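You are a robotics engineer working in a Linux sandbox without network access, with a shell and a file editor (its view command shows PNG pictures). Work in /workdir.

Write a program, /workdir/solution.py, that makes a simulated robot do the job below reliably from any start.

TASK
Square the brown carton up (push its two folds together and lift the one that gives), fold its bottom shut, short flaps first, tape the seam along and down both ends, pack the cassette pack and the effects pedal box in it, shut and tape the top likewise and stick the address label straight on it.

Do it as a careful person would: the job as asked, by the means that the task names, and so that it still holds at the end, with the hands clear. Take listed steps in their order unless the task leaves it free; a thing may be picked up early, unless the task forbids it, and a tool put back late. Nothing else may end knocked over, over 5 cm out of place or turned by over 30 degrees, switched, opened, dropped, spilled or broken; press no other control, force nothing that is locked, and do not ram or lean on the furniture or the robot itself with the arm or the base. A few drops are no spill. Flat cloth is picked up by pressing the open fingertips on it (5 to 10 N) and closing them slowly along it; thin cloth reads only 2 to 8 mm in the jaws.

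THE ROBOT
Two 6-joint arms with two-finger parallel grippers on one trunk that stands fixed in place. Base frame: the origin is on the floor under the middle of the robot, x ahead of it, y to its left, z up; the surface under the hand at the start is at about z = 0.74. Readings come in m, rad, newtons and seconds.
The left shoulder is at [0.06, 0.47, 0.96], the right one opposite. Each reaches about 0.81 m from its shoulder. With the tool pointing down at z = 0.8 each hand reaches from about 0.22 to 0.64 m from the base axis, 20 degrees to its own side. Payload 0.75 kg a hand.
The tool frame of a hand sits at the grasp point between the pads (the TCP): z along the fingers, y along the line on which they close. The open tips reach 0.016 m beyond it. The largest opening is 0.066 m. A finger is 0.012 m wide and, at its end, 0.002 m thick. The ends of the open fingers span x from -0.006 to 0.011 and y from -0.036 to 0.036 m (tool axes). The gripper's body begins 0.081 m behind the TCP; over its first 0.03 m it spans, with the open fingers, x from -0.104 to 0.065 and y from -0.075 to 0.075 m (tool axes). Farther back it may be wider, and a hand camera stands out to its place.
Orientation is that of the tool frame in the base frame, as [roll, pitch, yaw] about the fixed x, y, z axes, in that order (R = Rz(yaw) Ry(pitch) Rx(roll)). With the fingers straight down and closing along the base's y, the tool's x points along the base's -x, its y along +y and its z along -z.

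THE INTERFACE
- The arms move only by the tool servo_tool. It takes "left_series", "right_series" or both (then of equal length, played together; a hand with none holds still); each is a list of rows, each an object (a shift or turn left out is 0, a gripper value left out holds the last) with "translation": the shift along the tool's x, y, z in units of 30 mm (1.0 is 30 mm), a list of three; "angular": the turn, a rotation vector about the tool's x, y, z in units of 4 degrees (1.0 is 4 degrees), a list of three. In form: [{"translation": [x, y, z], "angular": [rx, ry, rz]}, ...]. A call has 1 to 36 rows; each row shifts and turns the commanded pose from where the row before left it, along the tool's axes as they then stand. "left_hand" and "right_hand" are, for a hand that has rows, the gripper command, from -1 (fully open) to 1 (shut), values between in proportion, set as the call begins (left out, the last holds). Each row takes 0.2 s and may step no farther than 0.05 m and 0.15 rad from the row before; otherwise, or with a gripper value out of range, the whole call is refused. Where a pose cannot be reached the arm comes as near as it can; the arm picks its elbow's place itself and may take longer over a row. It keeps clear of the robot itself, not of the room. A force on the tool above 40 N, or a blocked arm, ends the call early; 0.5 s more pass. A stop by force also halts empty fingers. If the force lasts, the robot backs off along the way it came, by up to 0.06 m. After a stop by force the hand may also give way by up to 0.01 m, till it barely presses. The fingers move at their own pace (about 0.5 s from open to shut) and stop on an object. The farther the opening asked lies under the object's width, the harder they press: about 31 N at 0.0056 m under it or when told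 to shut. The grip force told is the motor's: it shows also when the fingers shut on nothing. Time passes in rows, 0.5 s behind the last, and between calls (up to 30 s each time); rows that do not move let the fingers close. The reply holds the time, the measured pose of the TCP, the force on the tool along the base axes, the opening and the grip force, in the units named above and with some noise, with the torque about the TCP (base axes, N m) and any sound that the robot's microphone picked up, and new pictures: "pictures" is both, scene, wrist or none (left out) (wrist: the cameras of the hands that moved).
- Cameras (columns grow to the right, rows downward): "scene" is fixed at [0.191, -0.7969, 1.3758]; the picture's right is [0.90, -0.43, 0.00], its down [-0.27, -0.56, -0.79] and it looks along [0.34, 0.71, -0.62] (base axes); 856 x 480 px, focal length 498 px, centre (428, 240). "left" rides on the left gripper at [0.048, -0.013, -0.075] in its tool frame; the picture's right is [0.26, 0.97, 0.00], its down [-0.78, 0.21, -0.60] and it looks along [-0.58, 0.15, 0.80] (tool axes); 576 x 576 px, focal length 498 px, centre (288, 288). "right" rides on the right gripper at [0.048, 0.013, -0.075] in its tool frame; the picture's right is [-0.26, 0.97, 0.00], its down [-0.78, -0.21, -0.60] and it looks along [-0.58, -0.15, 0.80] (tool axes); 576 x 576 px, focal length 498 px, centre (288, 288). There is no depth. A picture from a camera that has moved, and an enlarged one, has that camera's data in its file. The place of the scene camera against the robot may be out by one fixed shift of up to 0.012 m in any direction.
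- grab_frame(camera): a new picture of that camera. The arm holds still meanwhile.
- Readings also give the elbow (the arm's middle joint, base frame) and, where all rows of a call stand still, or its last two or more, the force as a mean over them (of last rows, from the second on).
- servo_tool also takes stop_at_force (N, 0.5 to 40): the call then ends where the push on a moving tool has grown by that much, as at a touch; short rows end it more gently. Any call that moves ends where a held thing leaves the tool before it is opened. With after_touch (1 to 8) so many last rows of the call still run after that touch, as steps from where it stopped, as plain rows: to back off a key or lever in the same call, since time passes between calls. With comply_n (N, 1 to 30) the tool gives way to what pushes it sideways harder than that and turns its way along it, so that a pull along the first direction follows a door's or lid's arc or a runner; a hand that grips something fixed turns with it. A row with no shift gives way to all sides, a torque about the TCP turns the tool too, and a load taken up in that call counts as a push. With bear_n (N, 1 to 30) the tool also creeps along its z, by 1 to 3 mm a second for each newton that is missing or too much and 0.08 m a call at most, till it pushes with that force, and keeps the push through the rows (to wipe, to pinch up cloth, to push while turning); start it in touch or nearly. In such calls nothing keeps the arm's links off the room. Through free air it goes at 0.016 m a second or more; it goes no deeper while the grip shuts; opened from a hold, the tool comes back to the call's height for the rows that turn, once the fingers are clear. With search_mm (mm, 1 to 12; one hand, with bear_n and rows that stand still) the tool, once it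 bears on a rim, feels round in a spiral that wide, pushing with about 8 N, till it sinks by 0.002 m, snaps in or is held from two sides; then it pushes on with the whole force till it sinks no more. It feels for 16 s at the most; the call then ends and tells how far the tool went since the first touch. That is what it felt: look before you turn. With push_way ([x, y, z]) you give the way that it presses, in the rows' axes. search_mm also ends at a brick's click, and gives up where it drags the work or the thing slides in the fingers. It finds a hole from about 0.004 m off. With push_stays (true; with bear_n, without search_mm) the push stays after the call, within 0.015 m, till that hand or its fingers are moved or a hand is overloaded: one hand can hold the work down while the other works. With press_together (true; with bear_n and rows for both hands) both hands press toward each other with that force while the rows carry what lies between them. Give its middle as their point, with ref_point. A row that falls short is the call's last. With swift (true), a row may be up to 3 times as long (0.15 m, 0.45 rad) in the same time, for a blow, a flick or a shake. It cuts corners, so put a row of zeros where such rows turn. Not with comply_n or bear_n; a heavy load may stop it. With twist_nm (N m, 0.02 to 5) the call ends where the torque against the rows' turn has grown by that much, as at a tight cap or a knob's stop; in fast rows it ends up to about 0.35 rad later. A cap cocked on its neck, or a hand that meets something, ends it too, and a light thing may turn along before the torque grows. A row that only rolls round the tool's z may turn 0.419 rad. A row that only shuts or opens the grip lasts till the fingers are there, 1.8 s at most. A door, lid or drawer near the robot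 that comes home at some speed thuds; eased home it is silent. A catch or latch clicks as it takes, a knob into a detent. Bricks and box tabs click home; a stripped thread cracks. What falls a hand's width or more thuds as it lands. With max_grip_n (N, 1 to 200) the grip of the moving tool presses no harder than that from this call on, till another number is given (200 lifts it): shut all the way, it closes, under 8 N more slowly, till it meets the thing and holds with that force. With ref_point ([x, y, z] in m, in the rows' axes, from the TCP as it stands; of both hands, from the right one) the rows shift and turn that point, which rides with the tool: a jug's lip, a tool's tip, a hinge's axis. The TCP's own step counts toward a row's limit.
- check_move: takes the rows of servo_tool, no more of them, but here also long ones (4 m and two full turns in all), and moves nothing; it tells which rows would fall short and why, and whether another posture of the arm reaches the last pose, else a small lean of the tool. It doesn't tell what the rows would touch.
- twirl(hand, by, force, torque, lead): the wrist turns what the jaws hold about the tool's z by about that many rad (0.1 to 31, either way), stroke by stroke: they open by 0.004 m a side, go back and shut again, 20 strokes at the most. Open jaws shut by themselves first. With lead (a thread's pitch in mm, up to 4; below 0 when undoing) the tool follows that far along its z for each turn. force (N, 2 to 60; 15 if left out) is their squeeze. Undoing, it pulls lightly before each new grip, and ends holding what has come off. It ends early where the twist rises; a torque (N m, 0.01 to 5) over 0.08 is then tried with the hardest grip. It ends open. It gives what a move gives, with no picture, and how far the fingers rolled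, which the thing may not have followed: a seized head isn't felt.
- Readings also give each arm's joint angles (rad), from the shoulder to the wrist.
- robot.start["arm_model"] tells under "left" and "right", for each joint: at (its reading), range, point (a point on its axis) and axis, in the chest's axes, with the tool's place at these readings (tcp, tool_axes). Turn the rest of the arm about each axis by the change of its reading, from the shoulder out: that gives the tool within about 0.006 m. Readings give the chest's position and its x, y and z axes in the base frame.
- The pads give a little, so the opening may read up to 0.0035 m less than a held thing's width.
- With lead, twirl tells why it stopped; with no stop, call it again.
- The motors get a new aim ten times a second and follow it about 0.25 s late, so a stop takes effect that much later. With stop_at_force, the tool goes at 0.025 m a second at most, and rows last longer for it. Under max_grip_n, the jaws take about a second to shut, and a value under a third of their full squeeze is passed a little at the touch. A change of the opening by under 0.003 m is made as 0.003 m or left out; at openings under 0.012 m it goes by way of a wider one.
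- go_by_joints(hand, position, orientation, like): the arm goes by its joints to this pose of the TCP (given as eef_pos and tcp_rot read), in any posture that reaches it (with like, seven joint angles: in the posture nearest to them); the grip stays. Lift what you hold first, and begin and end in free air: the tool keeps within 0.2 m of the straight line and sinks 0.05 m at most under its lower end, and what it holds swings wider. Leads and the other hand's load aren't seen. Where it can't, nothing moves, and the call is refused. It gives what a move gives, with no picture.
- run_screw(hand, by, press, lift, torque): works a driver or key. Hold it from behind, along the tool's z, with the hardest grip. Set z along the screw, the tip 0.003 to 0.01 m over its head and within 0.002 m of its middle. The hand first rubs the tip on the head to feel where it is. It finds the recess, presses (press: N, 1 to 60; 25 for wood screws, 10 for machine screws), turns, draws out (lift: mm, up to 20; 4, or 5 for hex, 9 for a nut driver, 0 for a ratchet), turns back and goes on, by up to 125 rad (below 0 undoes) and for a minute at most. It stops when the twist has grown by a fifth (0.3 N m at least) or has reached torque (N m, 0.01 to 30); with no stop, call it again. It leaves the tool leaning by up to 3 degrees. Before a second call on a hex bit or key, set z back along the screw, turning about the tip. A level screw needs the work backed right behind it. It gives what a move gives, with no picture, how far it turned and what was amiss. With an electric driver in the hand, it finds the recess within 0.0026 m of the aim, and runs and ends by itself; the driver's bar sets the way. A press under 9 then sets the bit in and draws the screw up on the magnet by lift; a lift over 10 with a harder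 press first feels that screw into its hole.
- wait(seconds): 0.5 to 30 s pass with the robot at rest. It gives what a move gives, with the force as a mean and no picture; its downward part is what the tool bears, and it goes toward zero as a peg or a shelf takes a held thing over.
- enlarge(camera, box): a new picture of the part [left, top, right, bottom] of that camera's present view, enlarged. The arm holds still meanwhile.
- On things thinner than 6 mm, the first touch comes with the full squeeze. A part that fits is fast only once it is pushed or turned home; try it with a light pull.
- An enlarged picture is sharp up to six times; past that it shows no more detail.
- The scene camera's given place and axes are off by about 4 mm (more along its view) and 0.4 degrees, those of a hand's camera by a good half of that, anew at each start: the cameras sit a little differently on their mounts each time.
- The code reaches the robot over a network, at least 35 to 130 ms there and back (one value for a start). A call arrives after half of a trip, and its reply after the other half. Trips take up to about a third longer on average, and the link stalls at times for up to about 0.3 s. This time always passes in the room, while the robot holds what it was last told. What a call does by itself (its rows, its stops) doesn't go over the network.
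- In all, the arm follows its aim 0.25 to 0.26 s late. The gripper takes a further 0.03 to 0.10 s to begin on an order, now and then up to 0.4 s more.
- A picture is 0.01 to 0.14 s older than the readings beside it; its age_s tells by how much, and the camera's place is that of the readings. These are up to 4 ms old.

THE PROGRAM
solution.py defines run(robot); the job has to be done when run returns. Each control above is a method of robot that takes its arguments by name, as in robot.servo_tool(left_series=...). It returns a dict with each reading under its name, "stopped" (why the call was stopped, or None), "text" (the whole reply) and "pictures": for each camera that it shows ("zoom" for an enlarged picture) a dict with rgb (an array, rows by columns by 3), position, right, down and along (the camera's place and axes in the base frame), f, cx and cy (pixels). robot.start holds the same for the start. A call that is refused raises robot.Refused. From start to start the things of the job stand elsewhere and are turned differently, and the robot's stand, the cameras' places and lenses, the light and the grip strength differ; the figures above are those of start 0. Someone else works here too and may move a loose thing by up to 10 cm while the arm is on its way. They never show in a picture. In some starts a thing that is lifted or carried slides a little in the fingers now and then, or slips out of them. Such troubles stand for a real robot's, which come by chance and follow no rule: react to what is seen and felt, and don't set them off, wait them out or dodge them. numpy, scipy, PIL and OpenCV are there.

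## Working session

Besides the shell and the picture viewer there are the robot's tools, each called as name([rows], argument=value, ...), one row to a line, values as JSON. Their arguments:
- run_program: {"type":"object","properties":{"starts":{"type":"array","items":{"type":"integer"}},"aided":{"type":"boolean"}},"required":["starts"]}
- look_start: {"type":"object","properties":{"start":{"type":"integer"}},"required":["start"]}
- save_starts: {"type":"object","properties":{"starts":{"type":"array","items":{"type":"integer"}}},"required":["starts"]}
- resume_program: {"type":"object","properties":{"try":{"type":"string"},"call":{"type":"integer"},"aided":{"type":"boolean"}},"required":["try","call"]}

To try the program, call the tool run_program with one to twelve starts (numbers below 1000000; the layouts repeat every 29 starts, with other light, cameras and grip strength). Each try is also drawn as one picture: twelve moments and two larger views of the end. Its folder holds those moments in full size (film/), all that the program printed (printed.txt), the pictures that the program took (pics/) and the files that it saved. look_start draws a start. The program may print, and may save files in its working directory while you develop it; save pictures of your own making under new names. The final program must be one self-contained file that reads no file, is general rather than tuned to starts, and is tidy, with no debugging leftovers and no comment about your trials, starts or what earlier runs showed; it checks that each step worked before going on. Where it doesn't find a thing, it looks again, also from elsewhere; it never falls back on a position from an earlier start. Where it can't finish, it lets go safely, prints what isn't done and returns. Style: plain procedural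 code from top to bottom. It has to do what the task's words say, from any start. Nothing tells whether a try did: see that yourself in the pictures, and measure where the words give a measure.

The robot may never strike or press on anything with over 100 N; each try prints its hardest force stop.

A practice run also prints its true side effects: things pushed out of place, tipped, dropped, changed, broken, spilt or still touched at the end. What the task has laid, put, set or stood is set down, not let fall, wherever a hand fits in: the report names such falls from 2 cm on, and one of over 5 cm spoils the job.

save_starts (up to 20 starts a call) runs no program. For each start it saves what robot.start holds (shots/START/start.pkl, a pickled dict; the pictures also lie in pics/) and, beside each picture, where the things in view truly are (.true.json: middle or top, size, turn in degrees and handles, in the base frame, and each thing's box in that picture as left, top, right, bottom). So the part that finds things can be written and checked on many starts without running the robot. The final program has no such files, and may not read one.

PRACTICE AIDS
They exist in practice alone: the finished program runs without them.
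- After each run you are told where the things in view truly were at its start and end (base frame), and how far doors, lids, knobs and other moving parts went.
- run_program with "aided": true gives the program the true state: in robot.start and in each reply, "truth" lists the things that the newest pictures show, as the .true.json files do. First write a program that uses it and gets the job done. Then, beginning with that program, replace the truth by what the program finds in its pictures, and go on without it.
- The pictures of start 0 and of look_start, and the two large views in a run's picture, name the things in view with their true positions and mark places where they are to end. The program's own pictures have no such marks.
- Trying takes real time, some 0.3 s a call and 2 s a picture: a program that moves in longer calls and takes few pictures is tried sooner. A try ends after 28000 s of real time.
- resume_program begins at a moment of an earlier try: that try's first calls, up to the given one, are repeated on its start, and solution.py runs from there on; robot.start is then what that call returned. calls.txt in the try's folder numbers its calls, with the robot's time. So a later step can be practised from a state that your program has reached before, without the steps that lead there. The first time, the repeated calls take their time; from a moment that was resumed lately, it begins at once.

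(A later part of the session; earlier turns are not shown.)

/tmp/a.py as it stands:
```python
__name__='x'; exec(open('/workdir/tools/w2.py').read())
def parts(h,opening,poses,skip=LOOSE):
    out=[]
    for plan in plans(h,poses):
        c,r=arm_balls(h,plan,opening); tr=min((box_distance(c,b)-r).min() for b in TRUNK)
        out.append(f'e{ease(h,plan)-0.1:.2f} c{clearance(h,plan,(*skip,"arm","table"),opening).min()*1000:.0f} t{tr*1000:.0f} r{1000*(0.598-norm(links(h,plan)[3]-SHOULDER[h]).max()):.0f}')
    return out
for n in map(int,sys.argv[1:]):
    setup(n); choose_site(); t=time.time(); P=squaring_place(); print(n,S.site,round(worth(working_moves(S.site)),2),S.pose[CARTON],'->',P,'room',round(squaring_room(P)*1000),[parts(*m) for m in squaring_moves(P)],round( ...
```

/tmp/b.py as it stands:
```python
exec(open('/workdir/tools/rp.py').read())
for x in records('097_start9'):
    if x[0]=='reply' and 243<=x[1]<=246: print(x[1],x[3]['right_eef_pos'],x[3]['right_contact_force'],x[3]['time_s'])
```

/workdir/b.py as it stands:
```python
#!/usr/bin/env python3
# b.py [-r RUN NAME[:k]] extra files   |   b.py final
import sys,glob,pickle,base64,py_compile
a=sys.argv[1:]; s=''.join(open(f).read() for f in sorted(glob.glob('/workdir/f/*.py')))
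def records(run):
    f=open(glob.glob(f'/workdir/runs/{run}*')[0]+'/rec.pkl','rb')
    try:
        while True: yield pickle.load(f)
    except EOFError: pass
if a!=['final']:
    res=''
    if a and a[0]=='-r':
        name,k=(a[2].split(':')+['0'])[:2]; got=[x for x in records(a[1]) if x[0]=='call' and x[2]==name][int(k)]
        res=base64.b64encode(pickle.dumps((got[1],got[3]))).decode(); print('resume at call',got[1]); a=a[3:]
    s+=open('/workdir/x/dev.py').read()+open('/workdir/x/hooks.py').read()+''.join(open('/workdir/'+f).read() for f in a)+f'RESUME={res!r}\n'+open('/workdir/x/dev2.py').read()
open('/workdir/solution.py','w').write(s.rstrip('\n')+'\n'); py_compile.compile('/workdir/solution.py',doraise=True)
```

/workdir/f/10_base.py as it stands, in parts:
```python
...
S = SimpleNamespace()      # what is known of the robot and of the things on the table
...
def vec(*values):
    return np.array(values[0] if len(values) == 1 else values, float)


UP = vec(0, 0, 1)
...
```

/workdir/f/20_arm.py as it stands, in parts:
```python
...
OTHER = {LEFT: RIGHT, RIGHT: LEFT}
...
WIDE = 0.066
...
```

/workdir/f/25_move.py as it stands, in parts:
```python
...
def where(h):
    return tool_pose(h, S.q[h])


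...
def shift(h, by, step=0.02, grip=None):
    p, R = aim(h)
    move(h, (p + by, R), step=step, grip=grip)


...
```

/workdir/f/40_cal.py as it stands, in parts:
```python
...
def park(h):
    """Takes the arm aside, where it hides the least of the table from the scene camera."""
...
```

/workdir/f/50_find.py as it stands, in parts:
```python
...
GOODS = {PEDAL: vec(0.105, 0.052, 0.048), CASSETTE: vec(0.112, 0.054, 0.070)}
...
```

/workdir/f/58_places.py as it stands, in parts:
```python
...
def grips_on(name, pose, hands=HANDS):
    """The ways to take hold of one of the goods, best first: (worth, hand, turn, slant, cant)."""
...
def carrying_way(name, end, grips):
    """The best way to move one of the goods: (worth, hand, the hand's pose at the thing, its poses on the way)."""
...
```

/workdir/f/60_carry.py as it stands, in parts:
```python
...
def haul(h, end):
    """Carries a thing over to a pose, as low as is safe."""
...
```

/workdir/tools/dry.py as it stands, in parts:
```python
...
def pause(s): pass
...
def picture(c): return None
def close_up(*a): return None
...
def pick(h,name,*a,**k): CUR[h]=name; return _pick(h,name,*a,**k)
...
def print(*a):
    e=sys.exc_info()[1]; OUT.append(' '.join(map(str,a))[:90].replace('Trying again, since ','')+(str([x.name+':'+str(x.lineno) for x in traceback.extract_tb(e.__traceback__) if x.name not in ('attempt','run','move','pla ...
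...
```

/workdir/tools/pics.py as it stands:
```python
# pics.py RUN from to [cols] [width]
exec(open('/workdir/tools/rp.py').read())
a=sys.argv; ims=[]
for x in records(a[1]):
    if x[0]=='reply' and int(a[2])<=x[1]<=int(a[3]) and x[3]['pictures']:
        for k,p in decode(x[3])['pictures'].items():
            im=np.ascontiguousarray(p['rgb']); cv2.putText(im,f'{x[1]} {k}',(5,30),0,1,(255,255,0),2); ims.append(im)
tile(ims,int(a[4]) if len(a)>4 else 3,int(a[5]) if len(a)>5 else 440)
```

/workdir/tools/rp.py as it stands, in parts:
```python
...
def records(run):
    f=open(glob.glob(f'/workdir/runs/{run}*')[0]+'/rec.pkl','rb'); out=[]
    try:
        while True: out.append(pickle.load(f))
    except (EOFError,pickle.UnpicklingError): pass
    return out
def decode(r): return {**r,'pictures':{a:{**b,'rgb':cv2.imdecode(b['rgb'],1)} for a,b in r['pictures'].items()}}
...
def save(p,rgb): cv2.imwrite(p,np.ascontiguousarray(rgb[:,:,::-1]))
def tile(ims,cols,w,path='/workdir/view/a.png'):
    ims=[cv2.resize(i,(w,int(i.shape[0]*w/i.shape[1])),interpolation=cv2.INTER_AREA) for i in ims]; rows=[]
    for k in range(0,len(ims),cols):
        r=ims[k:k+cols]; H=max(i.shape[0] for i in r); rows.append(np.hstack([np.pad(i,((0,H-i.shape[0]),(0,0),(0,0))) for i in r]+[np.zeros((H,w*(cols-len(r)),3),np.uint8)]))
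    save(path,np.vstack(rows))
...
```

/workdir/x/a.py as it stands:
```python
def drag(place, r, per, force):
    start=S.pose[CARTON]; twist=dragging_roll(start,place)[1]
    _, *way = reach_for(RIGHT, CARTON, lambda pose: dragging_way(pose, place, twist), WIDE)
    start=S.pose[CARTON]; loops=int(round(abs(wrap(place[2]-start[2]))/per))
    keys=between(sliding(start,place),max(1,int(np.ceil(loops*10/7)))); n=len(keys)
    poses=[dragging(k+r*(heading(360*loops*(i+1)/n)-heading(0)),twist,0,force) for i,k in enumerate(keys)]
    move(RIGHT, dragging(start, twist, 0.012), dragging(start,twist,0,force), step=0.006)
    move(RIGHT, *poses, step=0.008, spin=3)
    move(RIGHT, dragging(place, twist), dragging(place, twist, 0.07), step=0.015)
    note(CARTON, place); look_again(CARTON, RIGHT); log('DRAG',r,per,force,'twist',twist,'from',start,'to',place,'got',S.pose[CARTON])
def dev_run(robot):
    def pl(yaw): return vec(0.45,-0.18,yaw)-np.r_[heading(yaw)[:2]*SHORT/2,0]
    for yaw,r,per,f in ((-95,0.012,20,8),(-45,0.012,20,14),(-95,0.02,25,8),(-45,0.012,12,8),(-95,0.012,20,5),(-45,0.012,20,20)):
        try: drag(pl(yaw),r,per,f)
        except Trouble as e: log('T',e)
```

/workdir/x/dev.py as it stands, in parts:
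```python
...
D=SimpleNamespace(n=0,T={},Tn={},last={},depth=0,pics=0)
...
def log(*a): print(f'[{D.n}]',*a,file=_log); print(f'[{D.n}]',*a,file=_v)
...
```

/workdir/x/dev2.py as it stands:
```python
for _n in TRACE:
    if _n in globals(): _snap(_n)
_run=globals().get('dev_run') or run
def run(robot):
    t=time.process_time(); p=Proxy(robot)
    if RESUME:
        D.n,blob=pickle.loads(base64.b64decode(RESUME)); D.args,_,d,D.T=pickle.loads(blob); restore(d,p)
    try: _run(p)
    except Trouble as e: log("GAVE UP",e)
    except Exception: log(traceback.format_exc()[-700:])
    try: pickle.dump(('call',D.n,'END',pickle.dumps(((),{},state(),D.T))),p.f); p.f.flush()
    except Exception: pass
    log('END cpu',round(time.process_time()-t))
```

View /workdir/view/a.png

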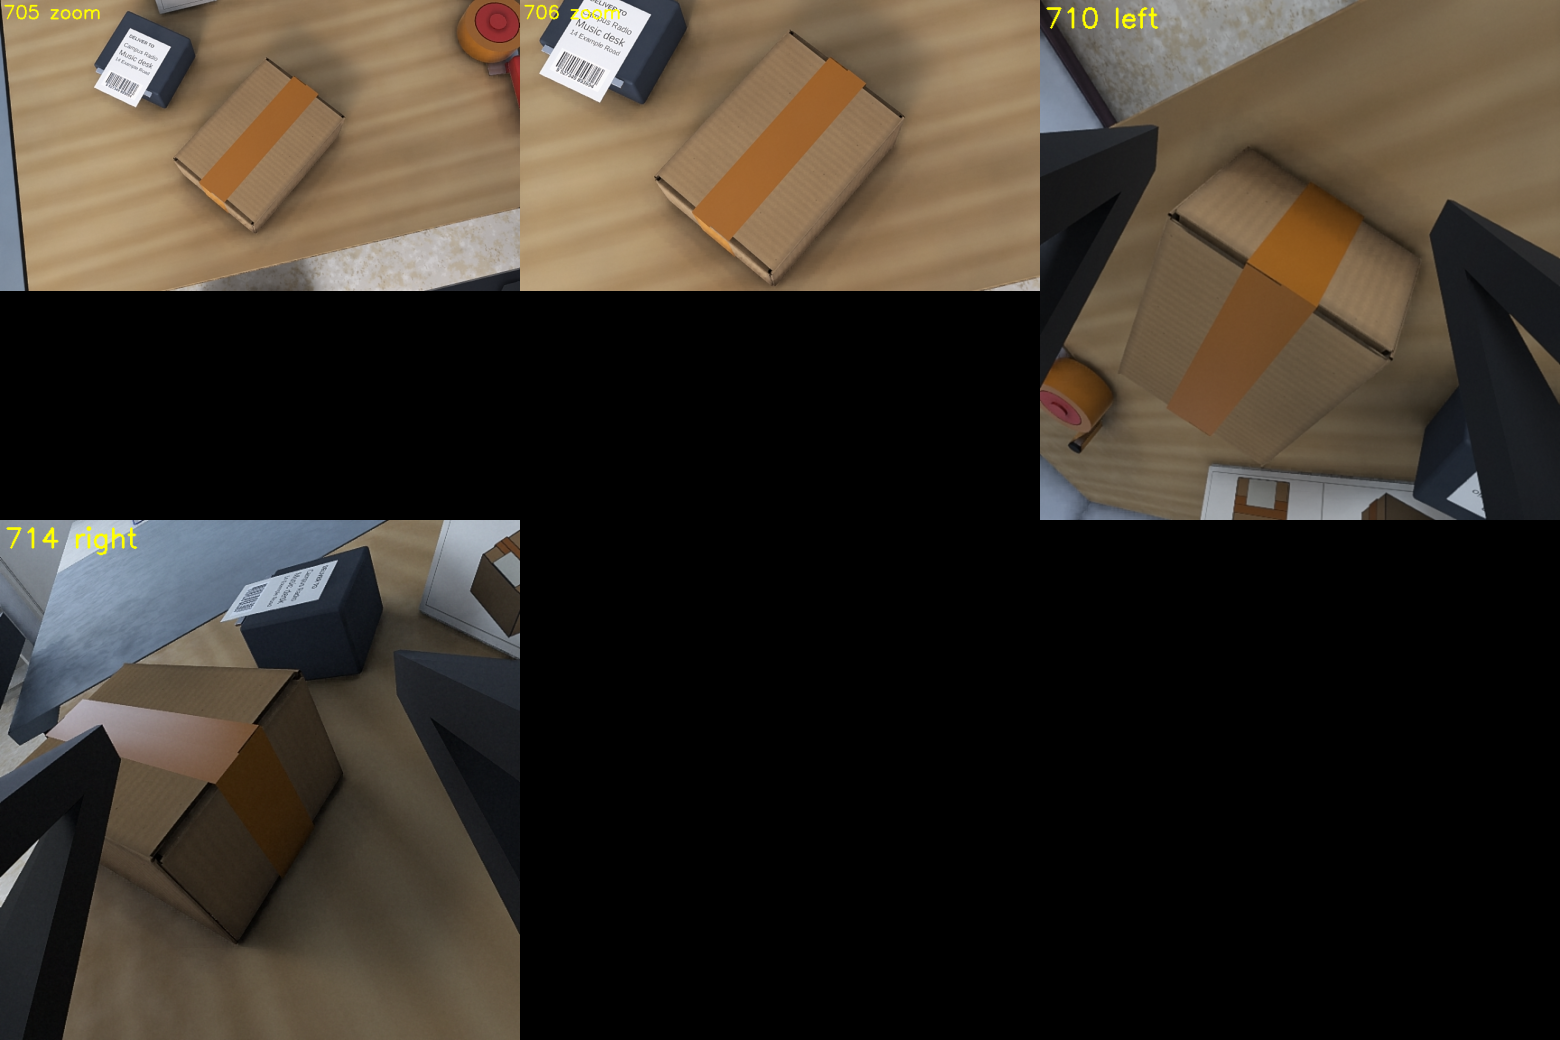

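```bash
cd /workdir; grep -l run_tape2 x/* exp/* 2>/dev/null; grep -n -A32 "def run_tape2" x/a.py x/b.py 2>/dev/null | cut -c1-220 | head -50; cut -c1-120 runs/105_start9/log.txt | head -60
```

```text
x/b.py
x/b.py:5:def run_tape2():
x/b.py-6-    at, r = END + ROLLER_RADIUS, ROLLER_RADIUS
x/b.py-7-    press(LEFT, -UP * 18)
x/b.py-8-    roll((-at - 0.008, -0.055, 125)); picture(RIGHT)
x/b.py-9-    wall = feel(RIGHT, taping(-at, -0.055, 125), S.d * 5.5); log(rpos()); picture(RIGHT)
x/b.py-10-    for z in np.arange(-0.05,-0.009,0.005): st((-at,z,125,5.5,1),wall)
x/b.py-11-    picture(RIGHT)
x/b.py-12-    roll((-at, -0.01, 125), (-at - 0.003, 0.01, 115), (-END - 0.005, 0.022, 95), (-0.098, 0.02, 80), off=wall)
x/b.py-13-    top = feel(RIGHT, moved(taping(-0.098, r, 80), wall), -UP * 7)
x/b.py-14-    roll((-0.05, r, 74, 1, -7), (0.01, r, 70, 1, -7), off=wall + top)
x/b.py-15-    move(LEFT, holding(0.06, 0), holding(0.06, 0.008), holding(0.075, 0.02), holding(0.12, 0.03), step=0.006)
x/b.py-16-    approach(LEFT, steadying(0.045, 0.035), steadying(0, 0.01), steadying(0, 0), grip_to=0)
x/b.py-17-    move(LEFT, steadying(0, 0.01), step=0.012)
x/b.py-18-    move(LEFT, steadying(0, 0), (*steadying(0, 0), -UP * 22), step=0.005)
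x/b.py-19-    roll((0.06, r, 56, 1, -9), (0.098, r, 45, 1, -9), (0.098, r, 45), (0.105, 0.024, 42), (END + 0.024, 0.02, 38),
x/b.py-20-         (at + 0.012, -0.012, 32), off=wall + top)
x/b.py-21-    wall = top + feel(RIGHT, moved(taping(at, -0.012, 32), top), -S.d * 5.5)
x/b.py-22-    for key in between([(at,-0.012,32,-5.5,0),(at, -0.035, 28, -5.5, -1), (at, -0.055, 25, -5.5, -1), (at, -0.055, 35, -4,0), (at, -0.055, 55, -4,0)],4): st(key,wall)
x/b.py-23-    close_up(on_carton(END,0,-0.04),0.09)
x/b.py-24-    roll((at, -0.055, 55), (at + 0.015, -0.06, 55), (at + 0.025, -0.07, 55), off=wall)
x/b.py-25-TRACE+=['run_tape2']
x/b.py-26-def dev_run(robot):
x/b.py-27-    fold_flaps(); get_ready_to_tape(); run_tape2()
[415] > fold_end_a
[415]  > recentre
[415]  > brace
[420]       carton [ 0.446 -0.137] [128.   2.  -1.   3.   2.   1.] q0.20 err [2. 6.] 0 z0.792 tilt90 lw88 f0 l0 b1 r0
[434]   !! servo_tool stopped in row 2 (left hand): the held thing left the tool; the commanded pose is now the measured
[437]   !! servo_tool stopped in row 2 (left hand): the held thing left the tool; the commanded pose is now the measured
[445]       carton [ 0.45  -0.135] [129.   2.   2.  98.   2.   1.] q0.21 err [3. 5.] 1 z0.792 tilt90 lw88 f1 l0 b1 r98
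[445] > fold_end_b
[450]       carton [ 0.447 -0.138] [129.   2.   2.  95.   0.   0.] q0.27 err [0. 2.] 1 z0.792 tilt90 lw88 f1 l0 b1 r98
[480]       carton [ 0.447 -0.138] [128.   2.   2.  98.  44. 119.] q0.28 err [2. 4.] -0 z0.792 tilt90 lw88 f0 l84 b42 r9
[480] > fold_near_flap
[484]       carton [ 0.446 -0.139] [128.   2.   1.  95.  42. 118.] q0.31 err [1. 3.] -0 z0.792 tilt90 lw88 f0 l84 b42 r9
[496]       carton [ 0.448 -0.139] [129.   0.  44.  99.  40.  86.] q0.30 err [2. 1.] -0 z0.792 tilt90 lw89 f43 l87 b39 r
[496] > get_ready_to_tape
[496]  > hold_shut
[502]       carton [ 0.448 -0.138] [129.   1.  45.  95.  40.  89.] q0.32 err [2. 2.] -0 z0.792 tilt90 lw89 f43 l87 b39 r
[507]       carton [ 0.447 -0.139] [129.   1.  86.  94.  91.  89.] q0.31 err [2. 2.] 1 z0.792 tilt90 lw89 f90 l90 b90 r9
[507]  > take_gun
[512]       see tape gun [ 0.528 -0.488 10.509] err [ 2.5  0.7 -0.5] q0.32
[519]       gun psi 40.3 [144.  32. 119.] q0.41 err [ 3.  2. -2.]
[523]       gun psi 40.1 [142.  33. 117.] q0.28 err [ 2.  3. -0.]
[529]       gun psi 40.2 [143.  32. 118.] q0.30 err [ 3.  2. -1.]
[529] > run_tape2
[533]   !! servo_tool  ['heard: rip']
[534]       feel right [-0.1  0.1  0. ] lag [-0.2 -0.8 -4.1]
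[534] [-119.3    0.7  -50.9]
[536]    key [ -0.12  -0.05 125.     5.5    1.  ] [-118.3    1.1  -44.5] 
[537]    key [ -0.12   -0.045 125.      5.5     1.   ] [-118.1    1.6  -40.6] 
[538]   !! servo_tool  ['heard: rip']
[538]    key [ -0.12  -0.04 125.     5.5    1.  ] [-117.9    1.1  -35.9] rip
[539]    key [ -0.12   -0.035 125.      5.5     1.   ] [-118.     1.2  -31.1] 
[540]    key [ -0.12  -0.03 125.     5.5    1.  ] [-117.6    1.1  -26.2] 
[541]    key [ -0.12   -0.025 125.      5.5     1.   ] [-117.2    1.3  -21.7] 
[542]   !! servo_tool  ['heard: rip']
[542]    key [ -0.12  -0.02 125.     5.5    1.  ] [-117.2    1.5  -15.1] rip
[543]    key [ -0.12   -0.015 125.      5.5     1.   ] [-117.1    1.8   -9.7] 
[544]    key [ -0.12  -0.01 125.     5.5    1.  ] [-116.9    2.    -5.4] 
[548]   !! servo_tool  ['heard: rip']
[549]       feel right [ 0.   0.  -1.3] lag [-1.  -1.7  0. ]
[550]   !! servo_tool  ['heard: rip, rip, rip, rip']
[559]   !! servo_tool  ['heard: rip, rip, rip, rip, rip']
[562]   !! servo_tool  ['heard: rip']
[562]       feel right [ 1.1 -1.4  0. ] lag [ 0.   1.1 -3.8]
[563]    key [ 0.12  -0.018 31.    -5.5   -0.25 ] [116.8   0.3 -12.9] 
[564]   !! servo_tool  ['heard: rip']
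[564]    key [ 0.12  -0.024 30.    -5.5   -0.5  ] [116.8  -0.7 -20.4] rip
[565]    key [ 0.12  -0.029 29.    -5.5   -0.75 ] [116.9  -1.5 -26.7] 
[566]    key [ 0.12  -0.035 28.    -5.5   -1.   ] [116.9  -1.4 -33.9] 
[567]    key [ 0.12 -0.04 27.25 -5.5  -1.  ] [116.8  -1.3 -38.6] 
[568]    key [ 0.12  -0.045 26.5   -5.5   -1.   ] [116.8  -0.3 -44. ] 
[569]    key [ 0.12 -0.05 25.75 -5.5  -1.  ] [117.3  -1.6 -48.8] 
[570]    key [ 0.12  -0.055 25.    -5.5   -1.   ] [117.3  -1.3 -54.2] 
[571]    key [ 0.12  -0.055 27.5   -5.125 -0.75 ] [116.9  -1.7 -57.1] 
[572]    key [ 0.12  -0.055 30.    -4.75  -0.5  ] [116.7  -1.  -56.5] 
[573]    key [ 0.12  -0.055 32.5   -4.375 -0.25 ] [116.3   0.1 -55.7] 
[574]    key [ 0.12  -0.055 35.    -4.     0.   ] [116.    1.5 -55.4] 
[575]    key [ 0.12  -0.055 40.    -4.     0.   ] [115.7   1.1 -54.4] 
[576]    key [ 0.12  -0.055 45.    -4.     0.   ] [114.8   1.1 -54. ] 
[577]   !! servo_tool  ['heard: snap']
[577]    key [ 0.12  -0.055 50.    -4.     0.   ] [116.    1.1 -53.7] snap
```

```bash
cd /workdir; python3 tools/pics.py 113_start29 420 430 3 520; python3 - <<'E'
exec(open('/workdir/tools/rp.py').read())
R=records('113_start29'); n=0
for x in R:
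    if x[0]=='reply' and x[3]['pictures'] and x[1]<60:
        for k,p in decode(x[3])['pictures'].items():
            if k=='zoom' and n==0: save('/workdir/view/b.png',p['rgb']); n=1; print(x[1])
E
```

```text
6
```

View /workdir/view/a.png

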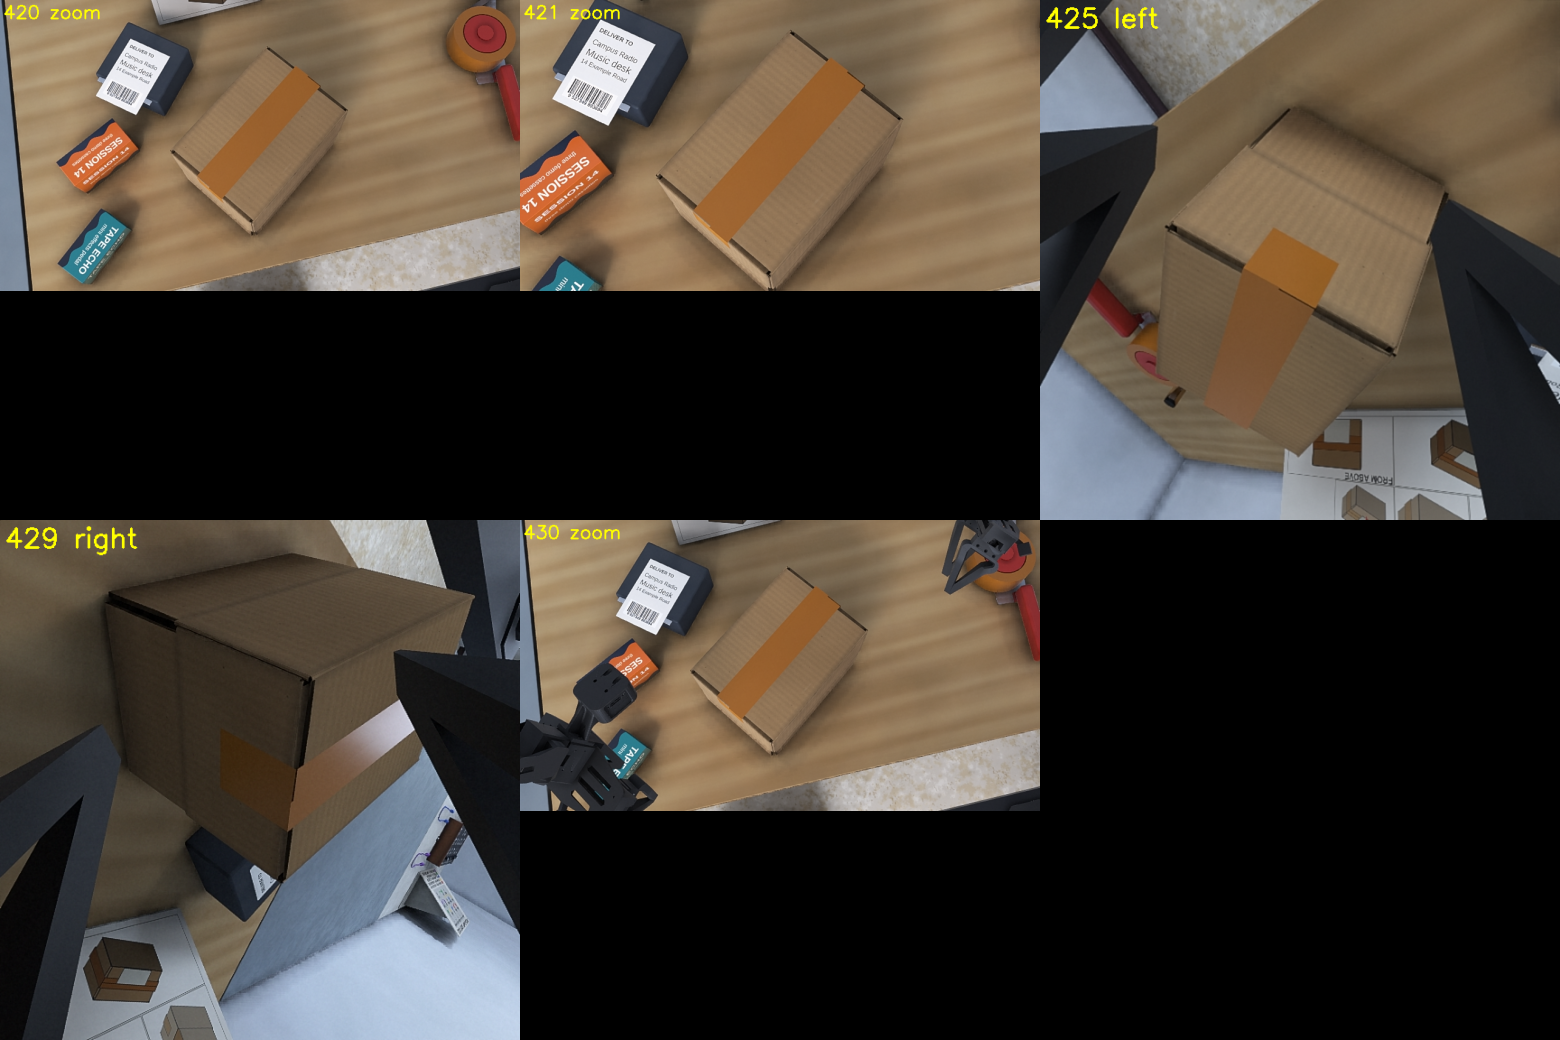

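```bash
cd /workdir; python3 - <<'E'
exec(open('/workdir/tools/rp.py').read())
R=records('113_start31')
for x in R:
    if x[0]=='reply' and x[3]['pictures'] and x[1]<12:
        for k,p in decode(x[3])['pictures'].items():
            print(x[1],k,p['rgb'].shape)
            if k=='zoom': save('/workdir/view/b.png',cv2.resize(p['rgb'],None,fx=1.6,fy=1.6,interpolation=cv2.INTER_CUBIC))
ims=[decode(x[3])['pictures']['right']['rgb'] for x in R if x[0]=='reply' and 'right' in x[3]['pictures'] and x[1]<125]
print(len(ims)); tile(ims[:6],3,560)
E
```

```text
6 scene (480, 856, 3)
7 zoom (480, 856, 3)
12
```

View /workdir/view/a.png

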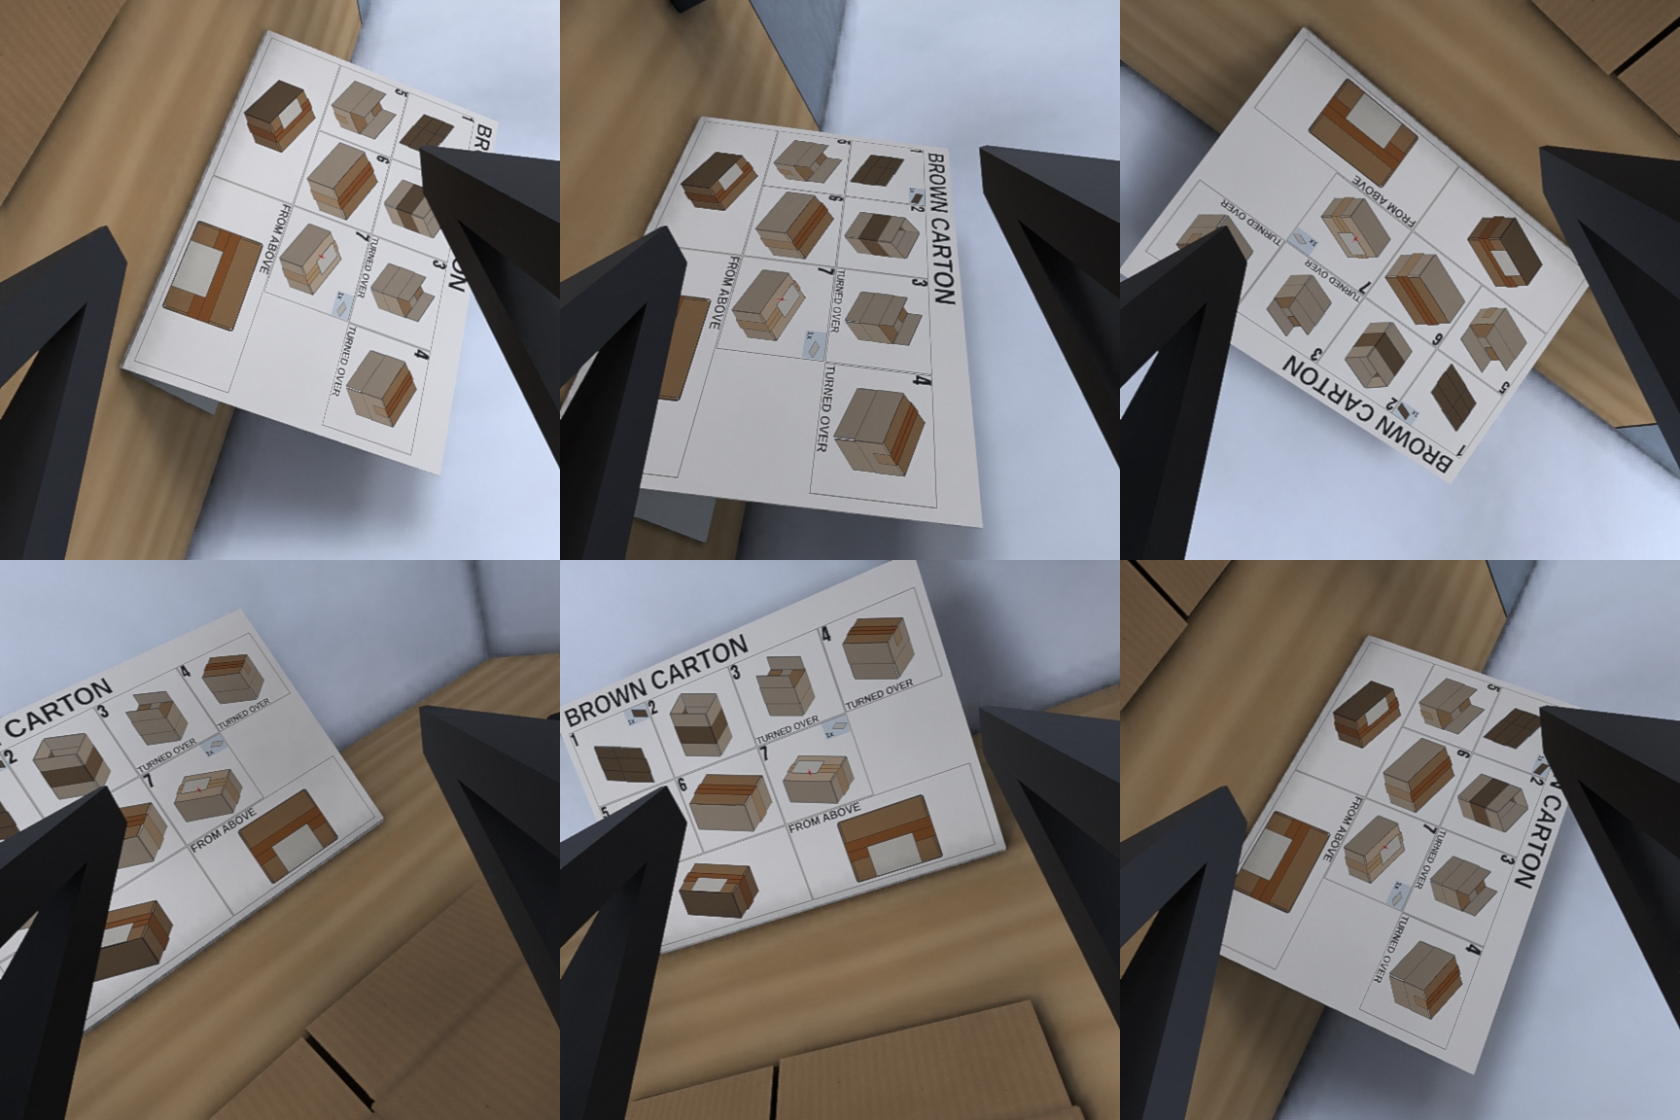

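```bash
cd /workdir; grep -nE "> (pick|set_down|carry)" runs/113_start29/verbose.txt | cut -c1-80; cat > x/a.py <<'E'
def dev_run(robot):
    h,end,pose=D.args
    def look(tag):
        v=close_up(where(h)[0],0.12); picture(h); t=D.last.get('cassette pack'); log(tag,S.heard,t and (t['centre'],t['yaw'],t['tilt']),where(h)[0],S.reply[h+'_gripper_force'],S.width[h])
    log(where(h)[1]); look('start'); pause(1); look('1s')
    shift(h,UP*0.01,step=0.005); look('up1')
    shift(h,UP*0.02,step=0.01); look('up3')
    haul(h,end); look('hauled')
E
./b.py -r 113_start29 set_down:-4 x/a.py; python3 - <<'E'
exec(open('/workdir/tools/rp.py').read())
print([x[1] for x in records('113_start29') if x[0]=='call' and x[2]=='set_down'])
E
```

```text
19:[129]    > carry effects pedal box
20:[129]     > pick left effects pedal box 0.066 0.050499999999999996
29:[139]     > set_down left
41:[151]    > carry cassette pack
42:[151]     > pick left cassette pack 0.066 0.0525
54:[164]     > set_down left
219:[341]     > pick right tape gun 0.05 0.024
284:[406]    > set_down right
331:[456]    > carry effects pedal box
332:[456]     > pick left effects pedal box 0.066 0.050499999999999996
341:[466]     > set_down left
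350:[476]   > pick right effects pedal box 0.066 0.050499999999999996
377:[500]    > carry cassette pack
378:[500]     > pick left cassette pack 0.066 0.0525
387:[510]     > set_down left
398:[521]   > pick right cassette pack 0.066 0.0525
507:[633]     > pick right tape gun 0.05 0.024
567:[693]    > set_down right
resume at call 406
[139, 164, 406, 466, 510, 693]
```

```bash
cd /workdir; ./b.py -r 113_start29 set_down:4 x/a.py; grep -E "^\[(16[0-9]|170)\]" runs/113_start29/verbose.txt | cut -c1-160
```

```text
resume at call 510
[160]     settle 471 l [0.477 0.033 0.835] lag [1.  0.9 2. ] F [0. 0. 0.] [-7.  7.  0.] w 66.1
[161]     settle 471 l [0.477 0.034 0.836] lag [1.  0.2 0.8] F [0. 0. 0.] [-1.  0. -2.] w 66.1
[162]     pick 1888 l [0.476 0.035 0.805] lag [ 1.9 -0.6  4. ] F [0. 0. 0.] [-4.  3.  2.] w 66.1
[163]     pick 1888 l [0.478 0.034 0.792] lag [0.5 0.2 2.9] F [0. 0. 0.] [ 2. -2.  3.] w 66.1
[164]     close_on 1872 l [0.478 0.034 0.792] lag [0.2 0.2 3.4] F [0. 0. 0.] [0. 0. 5.] w 49.9
[164]     > set_down left
[165]     haul 1904 l [0.496 0.118 0.82 ] lag [1.3 1.7 5.2] F [0. 0. 0.] [ 7. -4. -5.] w 49.9
[166]     set_down 1912 l [0.497 0.119 0.807] lag [0.6 1.1 3.5] F [0. 0. 0.] [ 1. -0. -1.] w 49.9
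[167]     settle 464 l [0.497 0.119 0.805] lag [0.2 1.1 4.9] F [0. 0. 0.] [-0. -0.  0.] w 49.9
[168]     settle 471 l [0.496 0.121 0.804] lag [ 1.  -0.6  6.1] F [0. 0. 0.] [ 2. -2. -5.] w 49.9
[169]     settle 471 l [0.496 0.121 0.806] lag [ 1.1 -0.7  3.9] F [0. 0. 0.] [ 3. -3. -6.] w 49.9
[170]     settle 471 l [0.498 0.12  0.811] lag [-0.5 -0.1 -1.4] F [0. 0. 0.] [ 6. -5. -5.] w 49.9
```

resume_program(try="113_start29", call=510, aided=true)

```text
start 29: the program ran to its end; ended at 892 s after 14 calls; force stops 0; side effects: post tapes is still touched; picture: runs/114_start29/film.png
truly, at the start (base frame, m): brown carton middle [0.459, -0.203, 0.742], turned -56.0 degrees; cassette pack middle [0.473, 0.024, 0.775], turned 75.0 degrees; brown carton inside top [0.422, -0.228, 0.818], turned -56.0 degrees; effects pedal box middle [0.35, 0.133, 0.764], turned -138.0 degrees; address label middle [0.612, 0.03, 0.815], turned -129.0 degrees; brown carton front bottom flap middle [0.385, -0.253, 0.742], turned to 0.0 degrees (shut 90.0, open 0.0); brown carton left bottom flap middle [0.372, -0.226, 0.748], turned to 0.0 degrees (shut 90.0, open 0.0); brown carton back bottom flap middle [0.47, -0.377, 0.751], turned to 0.0 degrees (shut 90.0, open 0.0); brown carton left wall middle [0.442, -0.178, 0.748], turned to 2.0 degrees (shut 90.0, open 0.0); brown carton back wall middle [0.543, -0.327, 0.751], turned to 178.0 degrees (shut 90.0, open 0.0); brown carton left top flap middle [0.512, -0.131, 0.748], turned to 0.0 degrees (shut 90.0, open 0.0); brown carton front top flap middle [0.532, -0.153, 0.742], turned to 0.0 degrees (shut 90.0, open 0.0); brown carton back top flap middle [0.617, -0.277, 0.751], turned to 0.0 degrees (shut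 90.0, open 0.0); label feeder middle [0.632, 0.013, 0.777], turned -129.0 degrees; red tape gun middle [0.523, -0.584, 0.769], turned -10.0 degrees
truly, at the end (base frame, m): brown carton middle [0.391, -0.197, 0.792], turned 129.0 degrees; cassette pack middle [0.317, 0.174, 0.799], turned -33.0 degrees; brown carton inside top [0.45, -0.149, 0.748], turned 129.0 degrees; effects pedal box middle [0.497, -0.181, 0.771], turned 38.0 degrees; address label middle [0.612, 0.03, 0.815], turned -129.0 degrees; brown carton right wall middle [0.382, -0.065, 0.792], turned to 89.0 degrees (shut 90.0, open 0.0); brown carton right top flap middle [0.382, -0.065, 0.877], turned to -0.0 degrees (shut 90.0, open 0.0); brown carton right bottom flap middle [0.407, -0.094, 0.752], turned to 99.1 degrees (shut 90.0, open 0.0); red tape gun middle [0.527, -0.585, 0.769], turned -6.0 degrees; brown carton back wall middle [0.509, -0.098, 0.792], turned to 91.0 degrees (shut 90.0, open 0.0); brown carton back top flap middle [0.508, -0.099, 0.881], turned to 1.0 degrees (shut 90.0, open 0.0); brown carton back bottom flap middle [0.479, -0.122, 0.742], turned to 90.2 degrees (shut 90.0, open 0.0); label feeder middle [0.632, 0.013, 0.777], turned -129.0 degrees; brown carton front bottom flap middle [0.42, -0.173, 0.742], turned to 90.3 degrees (shut 90.0, open 0.0); brown carton front top flap middle [0.391, -0.197, 0.881], turned to 0.3 degrees (shut 90.0, open 0.0); brown carton left top flap middle [0.517, -0.231, 0.877], turned to 0.0 degrees (shut 90.0, open 0.0)
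truly, parts that move: brown carton front bottom flap turns from 90 (shut) to 0 (open) degrees: 0 at the start, -0.3 to 90.4 on the way, 90.3 at the end; brown carton left bottom flap turns from 90 (shut) to 0 (open) degrees: 0 at the start, 0 to 110.3 on the way, 89.9 at the end; brown carton back bottom flap turns from 90 (shut) to 0 (open) degrees: 0 at the start, -0.3 to 90.4 on the way, 90.2 at the end; brown carton left wall turns from 90 (shut) to 0 (open) degrees: 2 at the start, 2 to 133.2 on the way, 89 at the end; brown carton back wall turns from 90 (shut) to 0 (open) degrees: 178 at the start, 46.8 to 178 on the way, 91 at the end; brown carton left top flap turns from 90 (shut) to 0 (open) degrees: 0 at the start, 0 to 0 on the way, 0 at the end; brown carton front top flap turns from 90 (shut) to 0 (open) degrees: 0 at the start, -0.5 to 1.1 on the way, 0.3 at the end; brown carton back top flap turns from 90 (shut) to 0 (open) degrees: 0 at the start, -0.4 to 1.7 on the way, 1 at the end
```

```bash
cd /workdir; cut -c1-200 runs/114_start29/verbose.txt; python3 tools/pics.py 114_start29 500 540 4 400
```

```text
[510] [[ 0.481 -0.868  0.123]
 [-0.842 -0.496 -0.212]
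 [ 0.245 -0.002 -0.97 ]]
[512] start rip, snap ([0.383, 0.076, 0.777], 42.0, 1) [0.501 0.115 0.796] 27.9 0.049
[515] 1s rip, snap ([0.383, 0.076, 0.776], 42.0, 1) [0.39  0.079 0.809] 26.8 0.049
[516]     dev_run 2658 l [0.381 0.073 0.823] lag [124.7  41.6 -18.1] F [0. 0. 0.] [ 2. -1. -6.] w 49.0
[518] up1 rip, snap ([0.373, 0.07, 0.792], 43.0, 5) [0.381 0.073 0.823] 26.7 0.049
[519]     dev_run 2659 l [0.381 0.071 0.843] lag [124.9  44.  -18.3] F [0. 0. 0.] [-1.  1. -5.] w 49.0
[521] up3 rip, snap ([0.373, 0.067, 0.812], 43.0, 5) [0.381 0.071 0.843] 26.8 0.049
[522]     haul 1904 l [0.324 0.171 0.83 ] lag [ 68.  -97.7  -5. ] F [0. 0. 0.] [ 5. -5. -4.] w 49.0
[524] hauled rip, snap ([0.317, 0.174, 0.799], -33.0, 4) [0.324 0.171 0.83 ] 27.3 0.049
[524] END cpu 1
```

View /workdir/view/a.png

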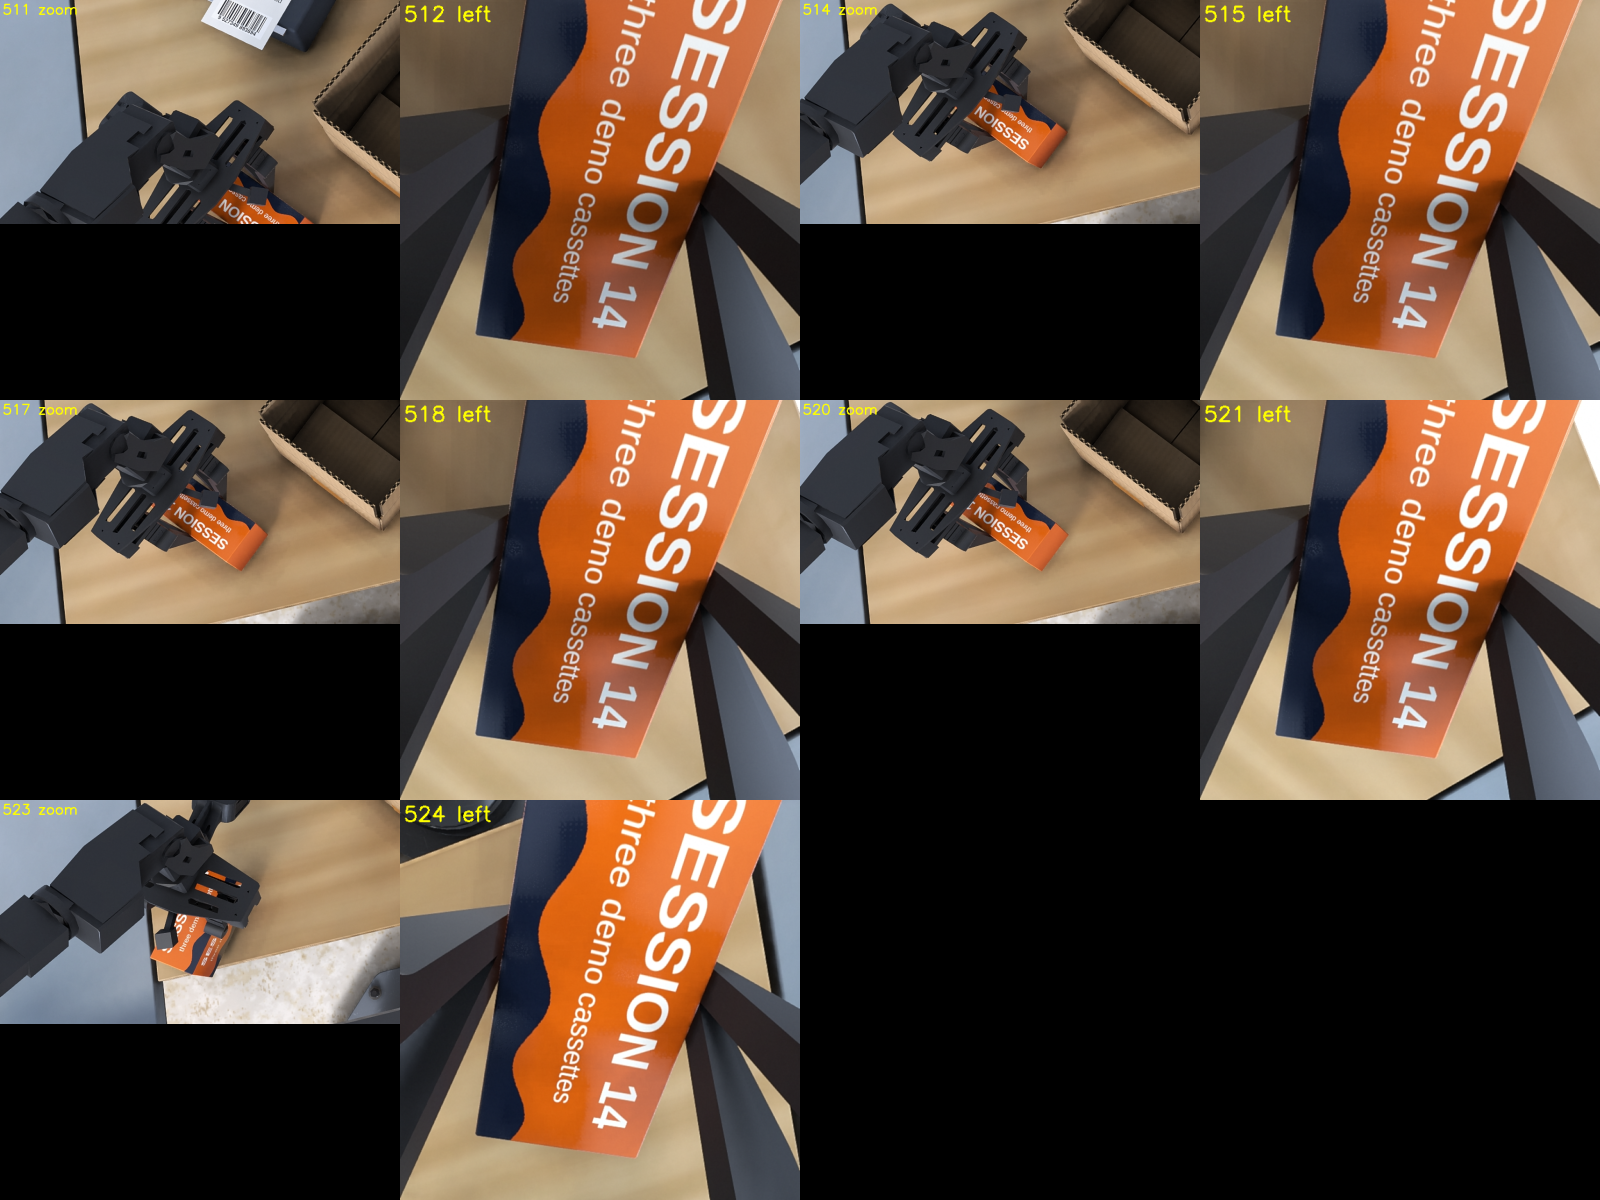

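```bash
cd /workdir; python3 - <<'E'
exec(open('/workdir/tools/e.py').read())
import re
s=open('b.py').read()
s=s.replace("print('resume at call',got[1])","print('resume at call',sum(x[0]=='reply' and x[1]<=got[1] for x in records(a[1])),'(own count',got[1],')')")
open('b.py','w').write(s)
E
cat tools/e.py; cat > x/a.py <<'E'
def dev_run(robot):
    name,place=D.args
    _, h, pose_at, poses = carrying_way(name, place, grips_on(name, S.pose[name]))
    def look(tag):
        v=close_up(where(h)[0],0.12); t=D.last.get('cassette pack'); p,R=where(h); log(tag,S.heard,t and (t['centre'],t['yaw'],t['tilt'],((vec(t['centre'])-p)@R*1000).round()),p,S.reply[h+'_gripper_force'],S.width[h])
    S.heard=''; park(OTHER[h]); log(pose_at.keywords)
    pick(h, name, pose_at, WIDE, GOODS[name][1] - 0.0015, poses[1:])
    look('start'); pause(3); look('3s')
    shift(h,UP*0.01,step=0.005); look('up1')
    shift(h,UP*0.02,step=0.01); look('up3')
    haul(h,poses[-1]); look('hauled')
    for k in range(4): pause(5); look('wait')
E
python3 - <<'E'
exec(open('/workdir/tools/rp.py').read())
print([x[1] for x in records('113_start29') if x[0]=='call' and x[2]=='carry'])
E
./b.py -r 113_start29 carry:3 x/a.py
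```

```text
import re
def sub(f,a,b,n=1):
    p='/workdir/f/'+f; s=open(p).read(); assert s.count(a)>=1,(f,a); assert n==0 or s.count(a)==n,(f,a,s.count(a)); open(p,'w').write(s.replace(a,b))
[129, 151, 456, 500]
resume at call 496 (own count 500 )
```

resume_program(try="113_start29", call=496, aided=true)

```text
start 29: the program ran to its end; ended at 904 s after 27 calls; force stops 0; side effects: post tapes is still touched; picture: runs/115_start29/film.png
truly, at the start (base frame, m): brown carton middle [0.459, -0.203, 0.742], turned -56.0 degrees; cassette pack middle [0.473, 0.024, 0.775], turned 75.0 degrees; brown carton inside top [0.422, -0.228, 0.818], turned -56.0 degrees; effects pedal box middle [0.35, 0.133, 0.764], turned -138.0 degrees; address label middle [0.612, 0.03, 0.815], turned -129.0 degrees; brown carton front bottom flap middle [0.385, -0.253, 0.742], turned to 0.0 degrees (shut 90.0, open 0.0); brown carton left bottom flap middle [0.372, -0.226, 0.748], turned to 0.0 degrees (shut 90.0, open 0.0); brown carton back bottom flap middle [0.47, -0.377, 0.751], turned to 0.0 degrees (shut 90.0, open 0.0); brown carton left wall middle [0.442, -0.178, 0.748], turned to 2.0 degrees (shut 90.0, open 0.0); brown carton back wall middle [0.543, -0.327, 0.751], turned to 178.0 degrees (shut 90.0, open 0.0); brown carton left top flap middle [0.512, -0.131, 0.748], turned to 0.0 degrees (shut 90.0, open 0.0); brown carton front top flap middle [0.532, -0.153, 0.742], turned to 0.0 degrees (shut 90.0, open 0.0); brown carton back top flap middle [0.617, -0.277, 0.751], turned to 0.0 degrees (shut 90.0, open 0.0); label feeder middle [0.632, 0.013, 0.777], turned -129.0 degrees; red tape gun middle [0.523, -0.584, 0.769], turned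 -10.0 degrees
truly, at the end (base frame, m): brown carton middle [0.391, -0.197, 0.792], turned 129.0 degrees; cassette pack middle [0.384, 0.074, 0.792], turned 43.0 degrees; brown carton inside top [0.45, -0.149, 0.748], turned 129.0 degrees; effects pedal box middle [0.497, -0.181, 0.771], turned 38.0 degrees; address label middle [0.612, 0.03, 0.815], turned -129.0 degrees; brown carton right wall middle [0.382, -0.065, 0.792], turned to 89.0 degrees (shut 90.0, open 0.0); brown carton right top flap middle [0.382, -0.065, 0.877], turned to -0.0 degrees (shut 90.0, open 0.0); brown carton right bottom flap middle [0.407, -0.094, 0.752], turned to 99.1 degrees (shut 90.0, open 0.0); brown carton back wall middle [0.509, -0.098, 0.792], turned to 91.0 degrees (shut 90.0, open 0.0); brown carton back top flap middle [0.508, -0.099, 0.881], turned to 1.0 degrees (shut 90.0, open 0.0); brown carton back bottom flap middle [0.479, -0.122, 0.742], turned to 90.2 degrees (shut 90.0, open 0.0); label feeder middle [0.632, 0.013, 0.777], turned -129.0 degrees; brown carton front bottom flap middle [0.42, -0.173, 0.742], turned to 90.3 degrees (shut 90.0, open 0.0); brown carton front top flap middle [0.391, -0.197, 0.881], turned to 0.3 degrees (shut 90.0, open 0.0); brown carton left bottom flap middle [0.492, -0.201, 0.746], turned to 89.9 degrees (shut 90.0, open 0.0); red tape gun middle [0.527, -0.585, 0.769], turned -6.0 degrees
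truly, parts that move: brown carton front bottom flap turns from 90 (shut) to 0 (open) degrees: 0 at the start, -0.3 to 90.4 on the way, 90.3 at the end; brown carton left bottom flap turns from 90 (shut) to 0 (open) degrees: 0 at the start, 0 to 110.3 on the way, 89.9 at the end; brown carton back bottom flap turns from 90 (shut) to 0 (open) degrees: 0 at the start, -0.3 to 90.4 on the way, 90.2 at the end; brown carton left wall turns from 90 (shut) to 0 (open) degrees: 2 at the start, 2 to 133.2 on the way, 89 at the end; brown carton back wall turns from 90 (shut) to 0 (open) degrees: 178 at the start, 46.8 to 178 on the way, 91 at the end; brown carton left top flap turns from 90 (shut) to 0 (open) degrees: 0 at the start, 0 to 0 on the way, 0 at the end; brown carton front top flap turns from 90 (shut) to 0 (open) degrees: 0 at the start, -0.5 to 1.1 on the way, 0.3 at the end; brown carton back top flap turns from 90 (shut) to 0 (open) degrees: 0 at the start, -0.4 to 1.7 on the way, 1 at the end
```

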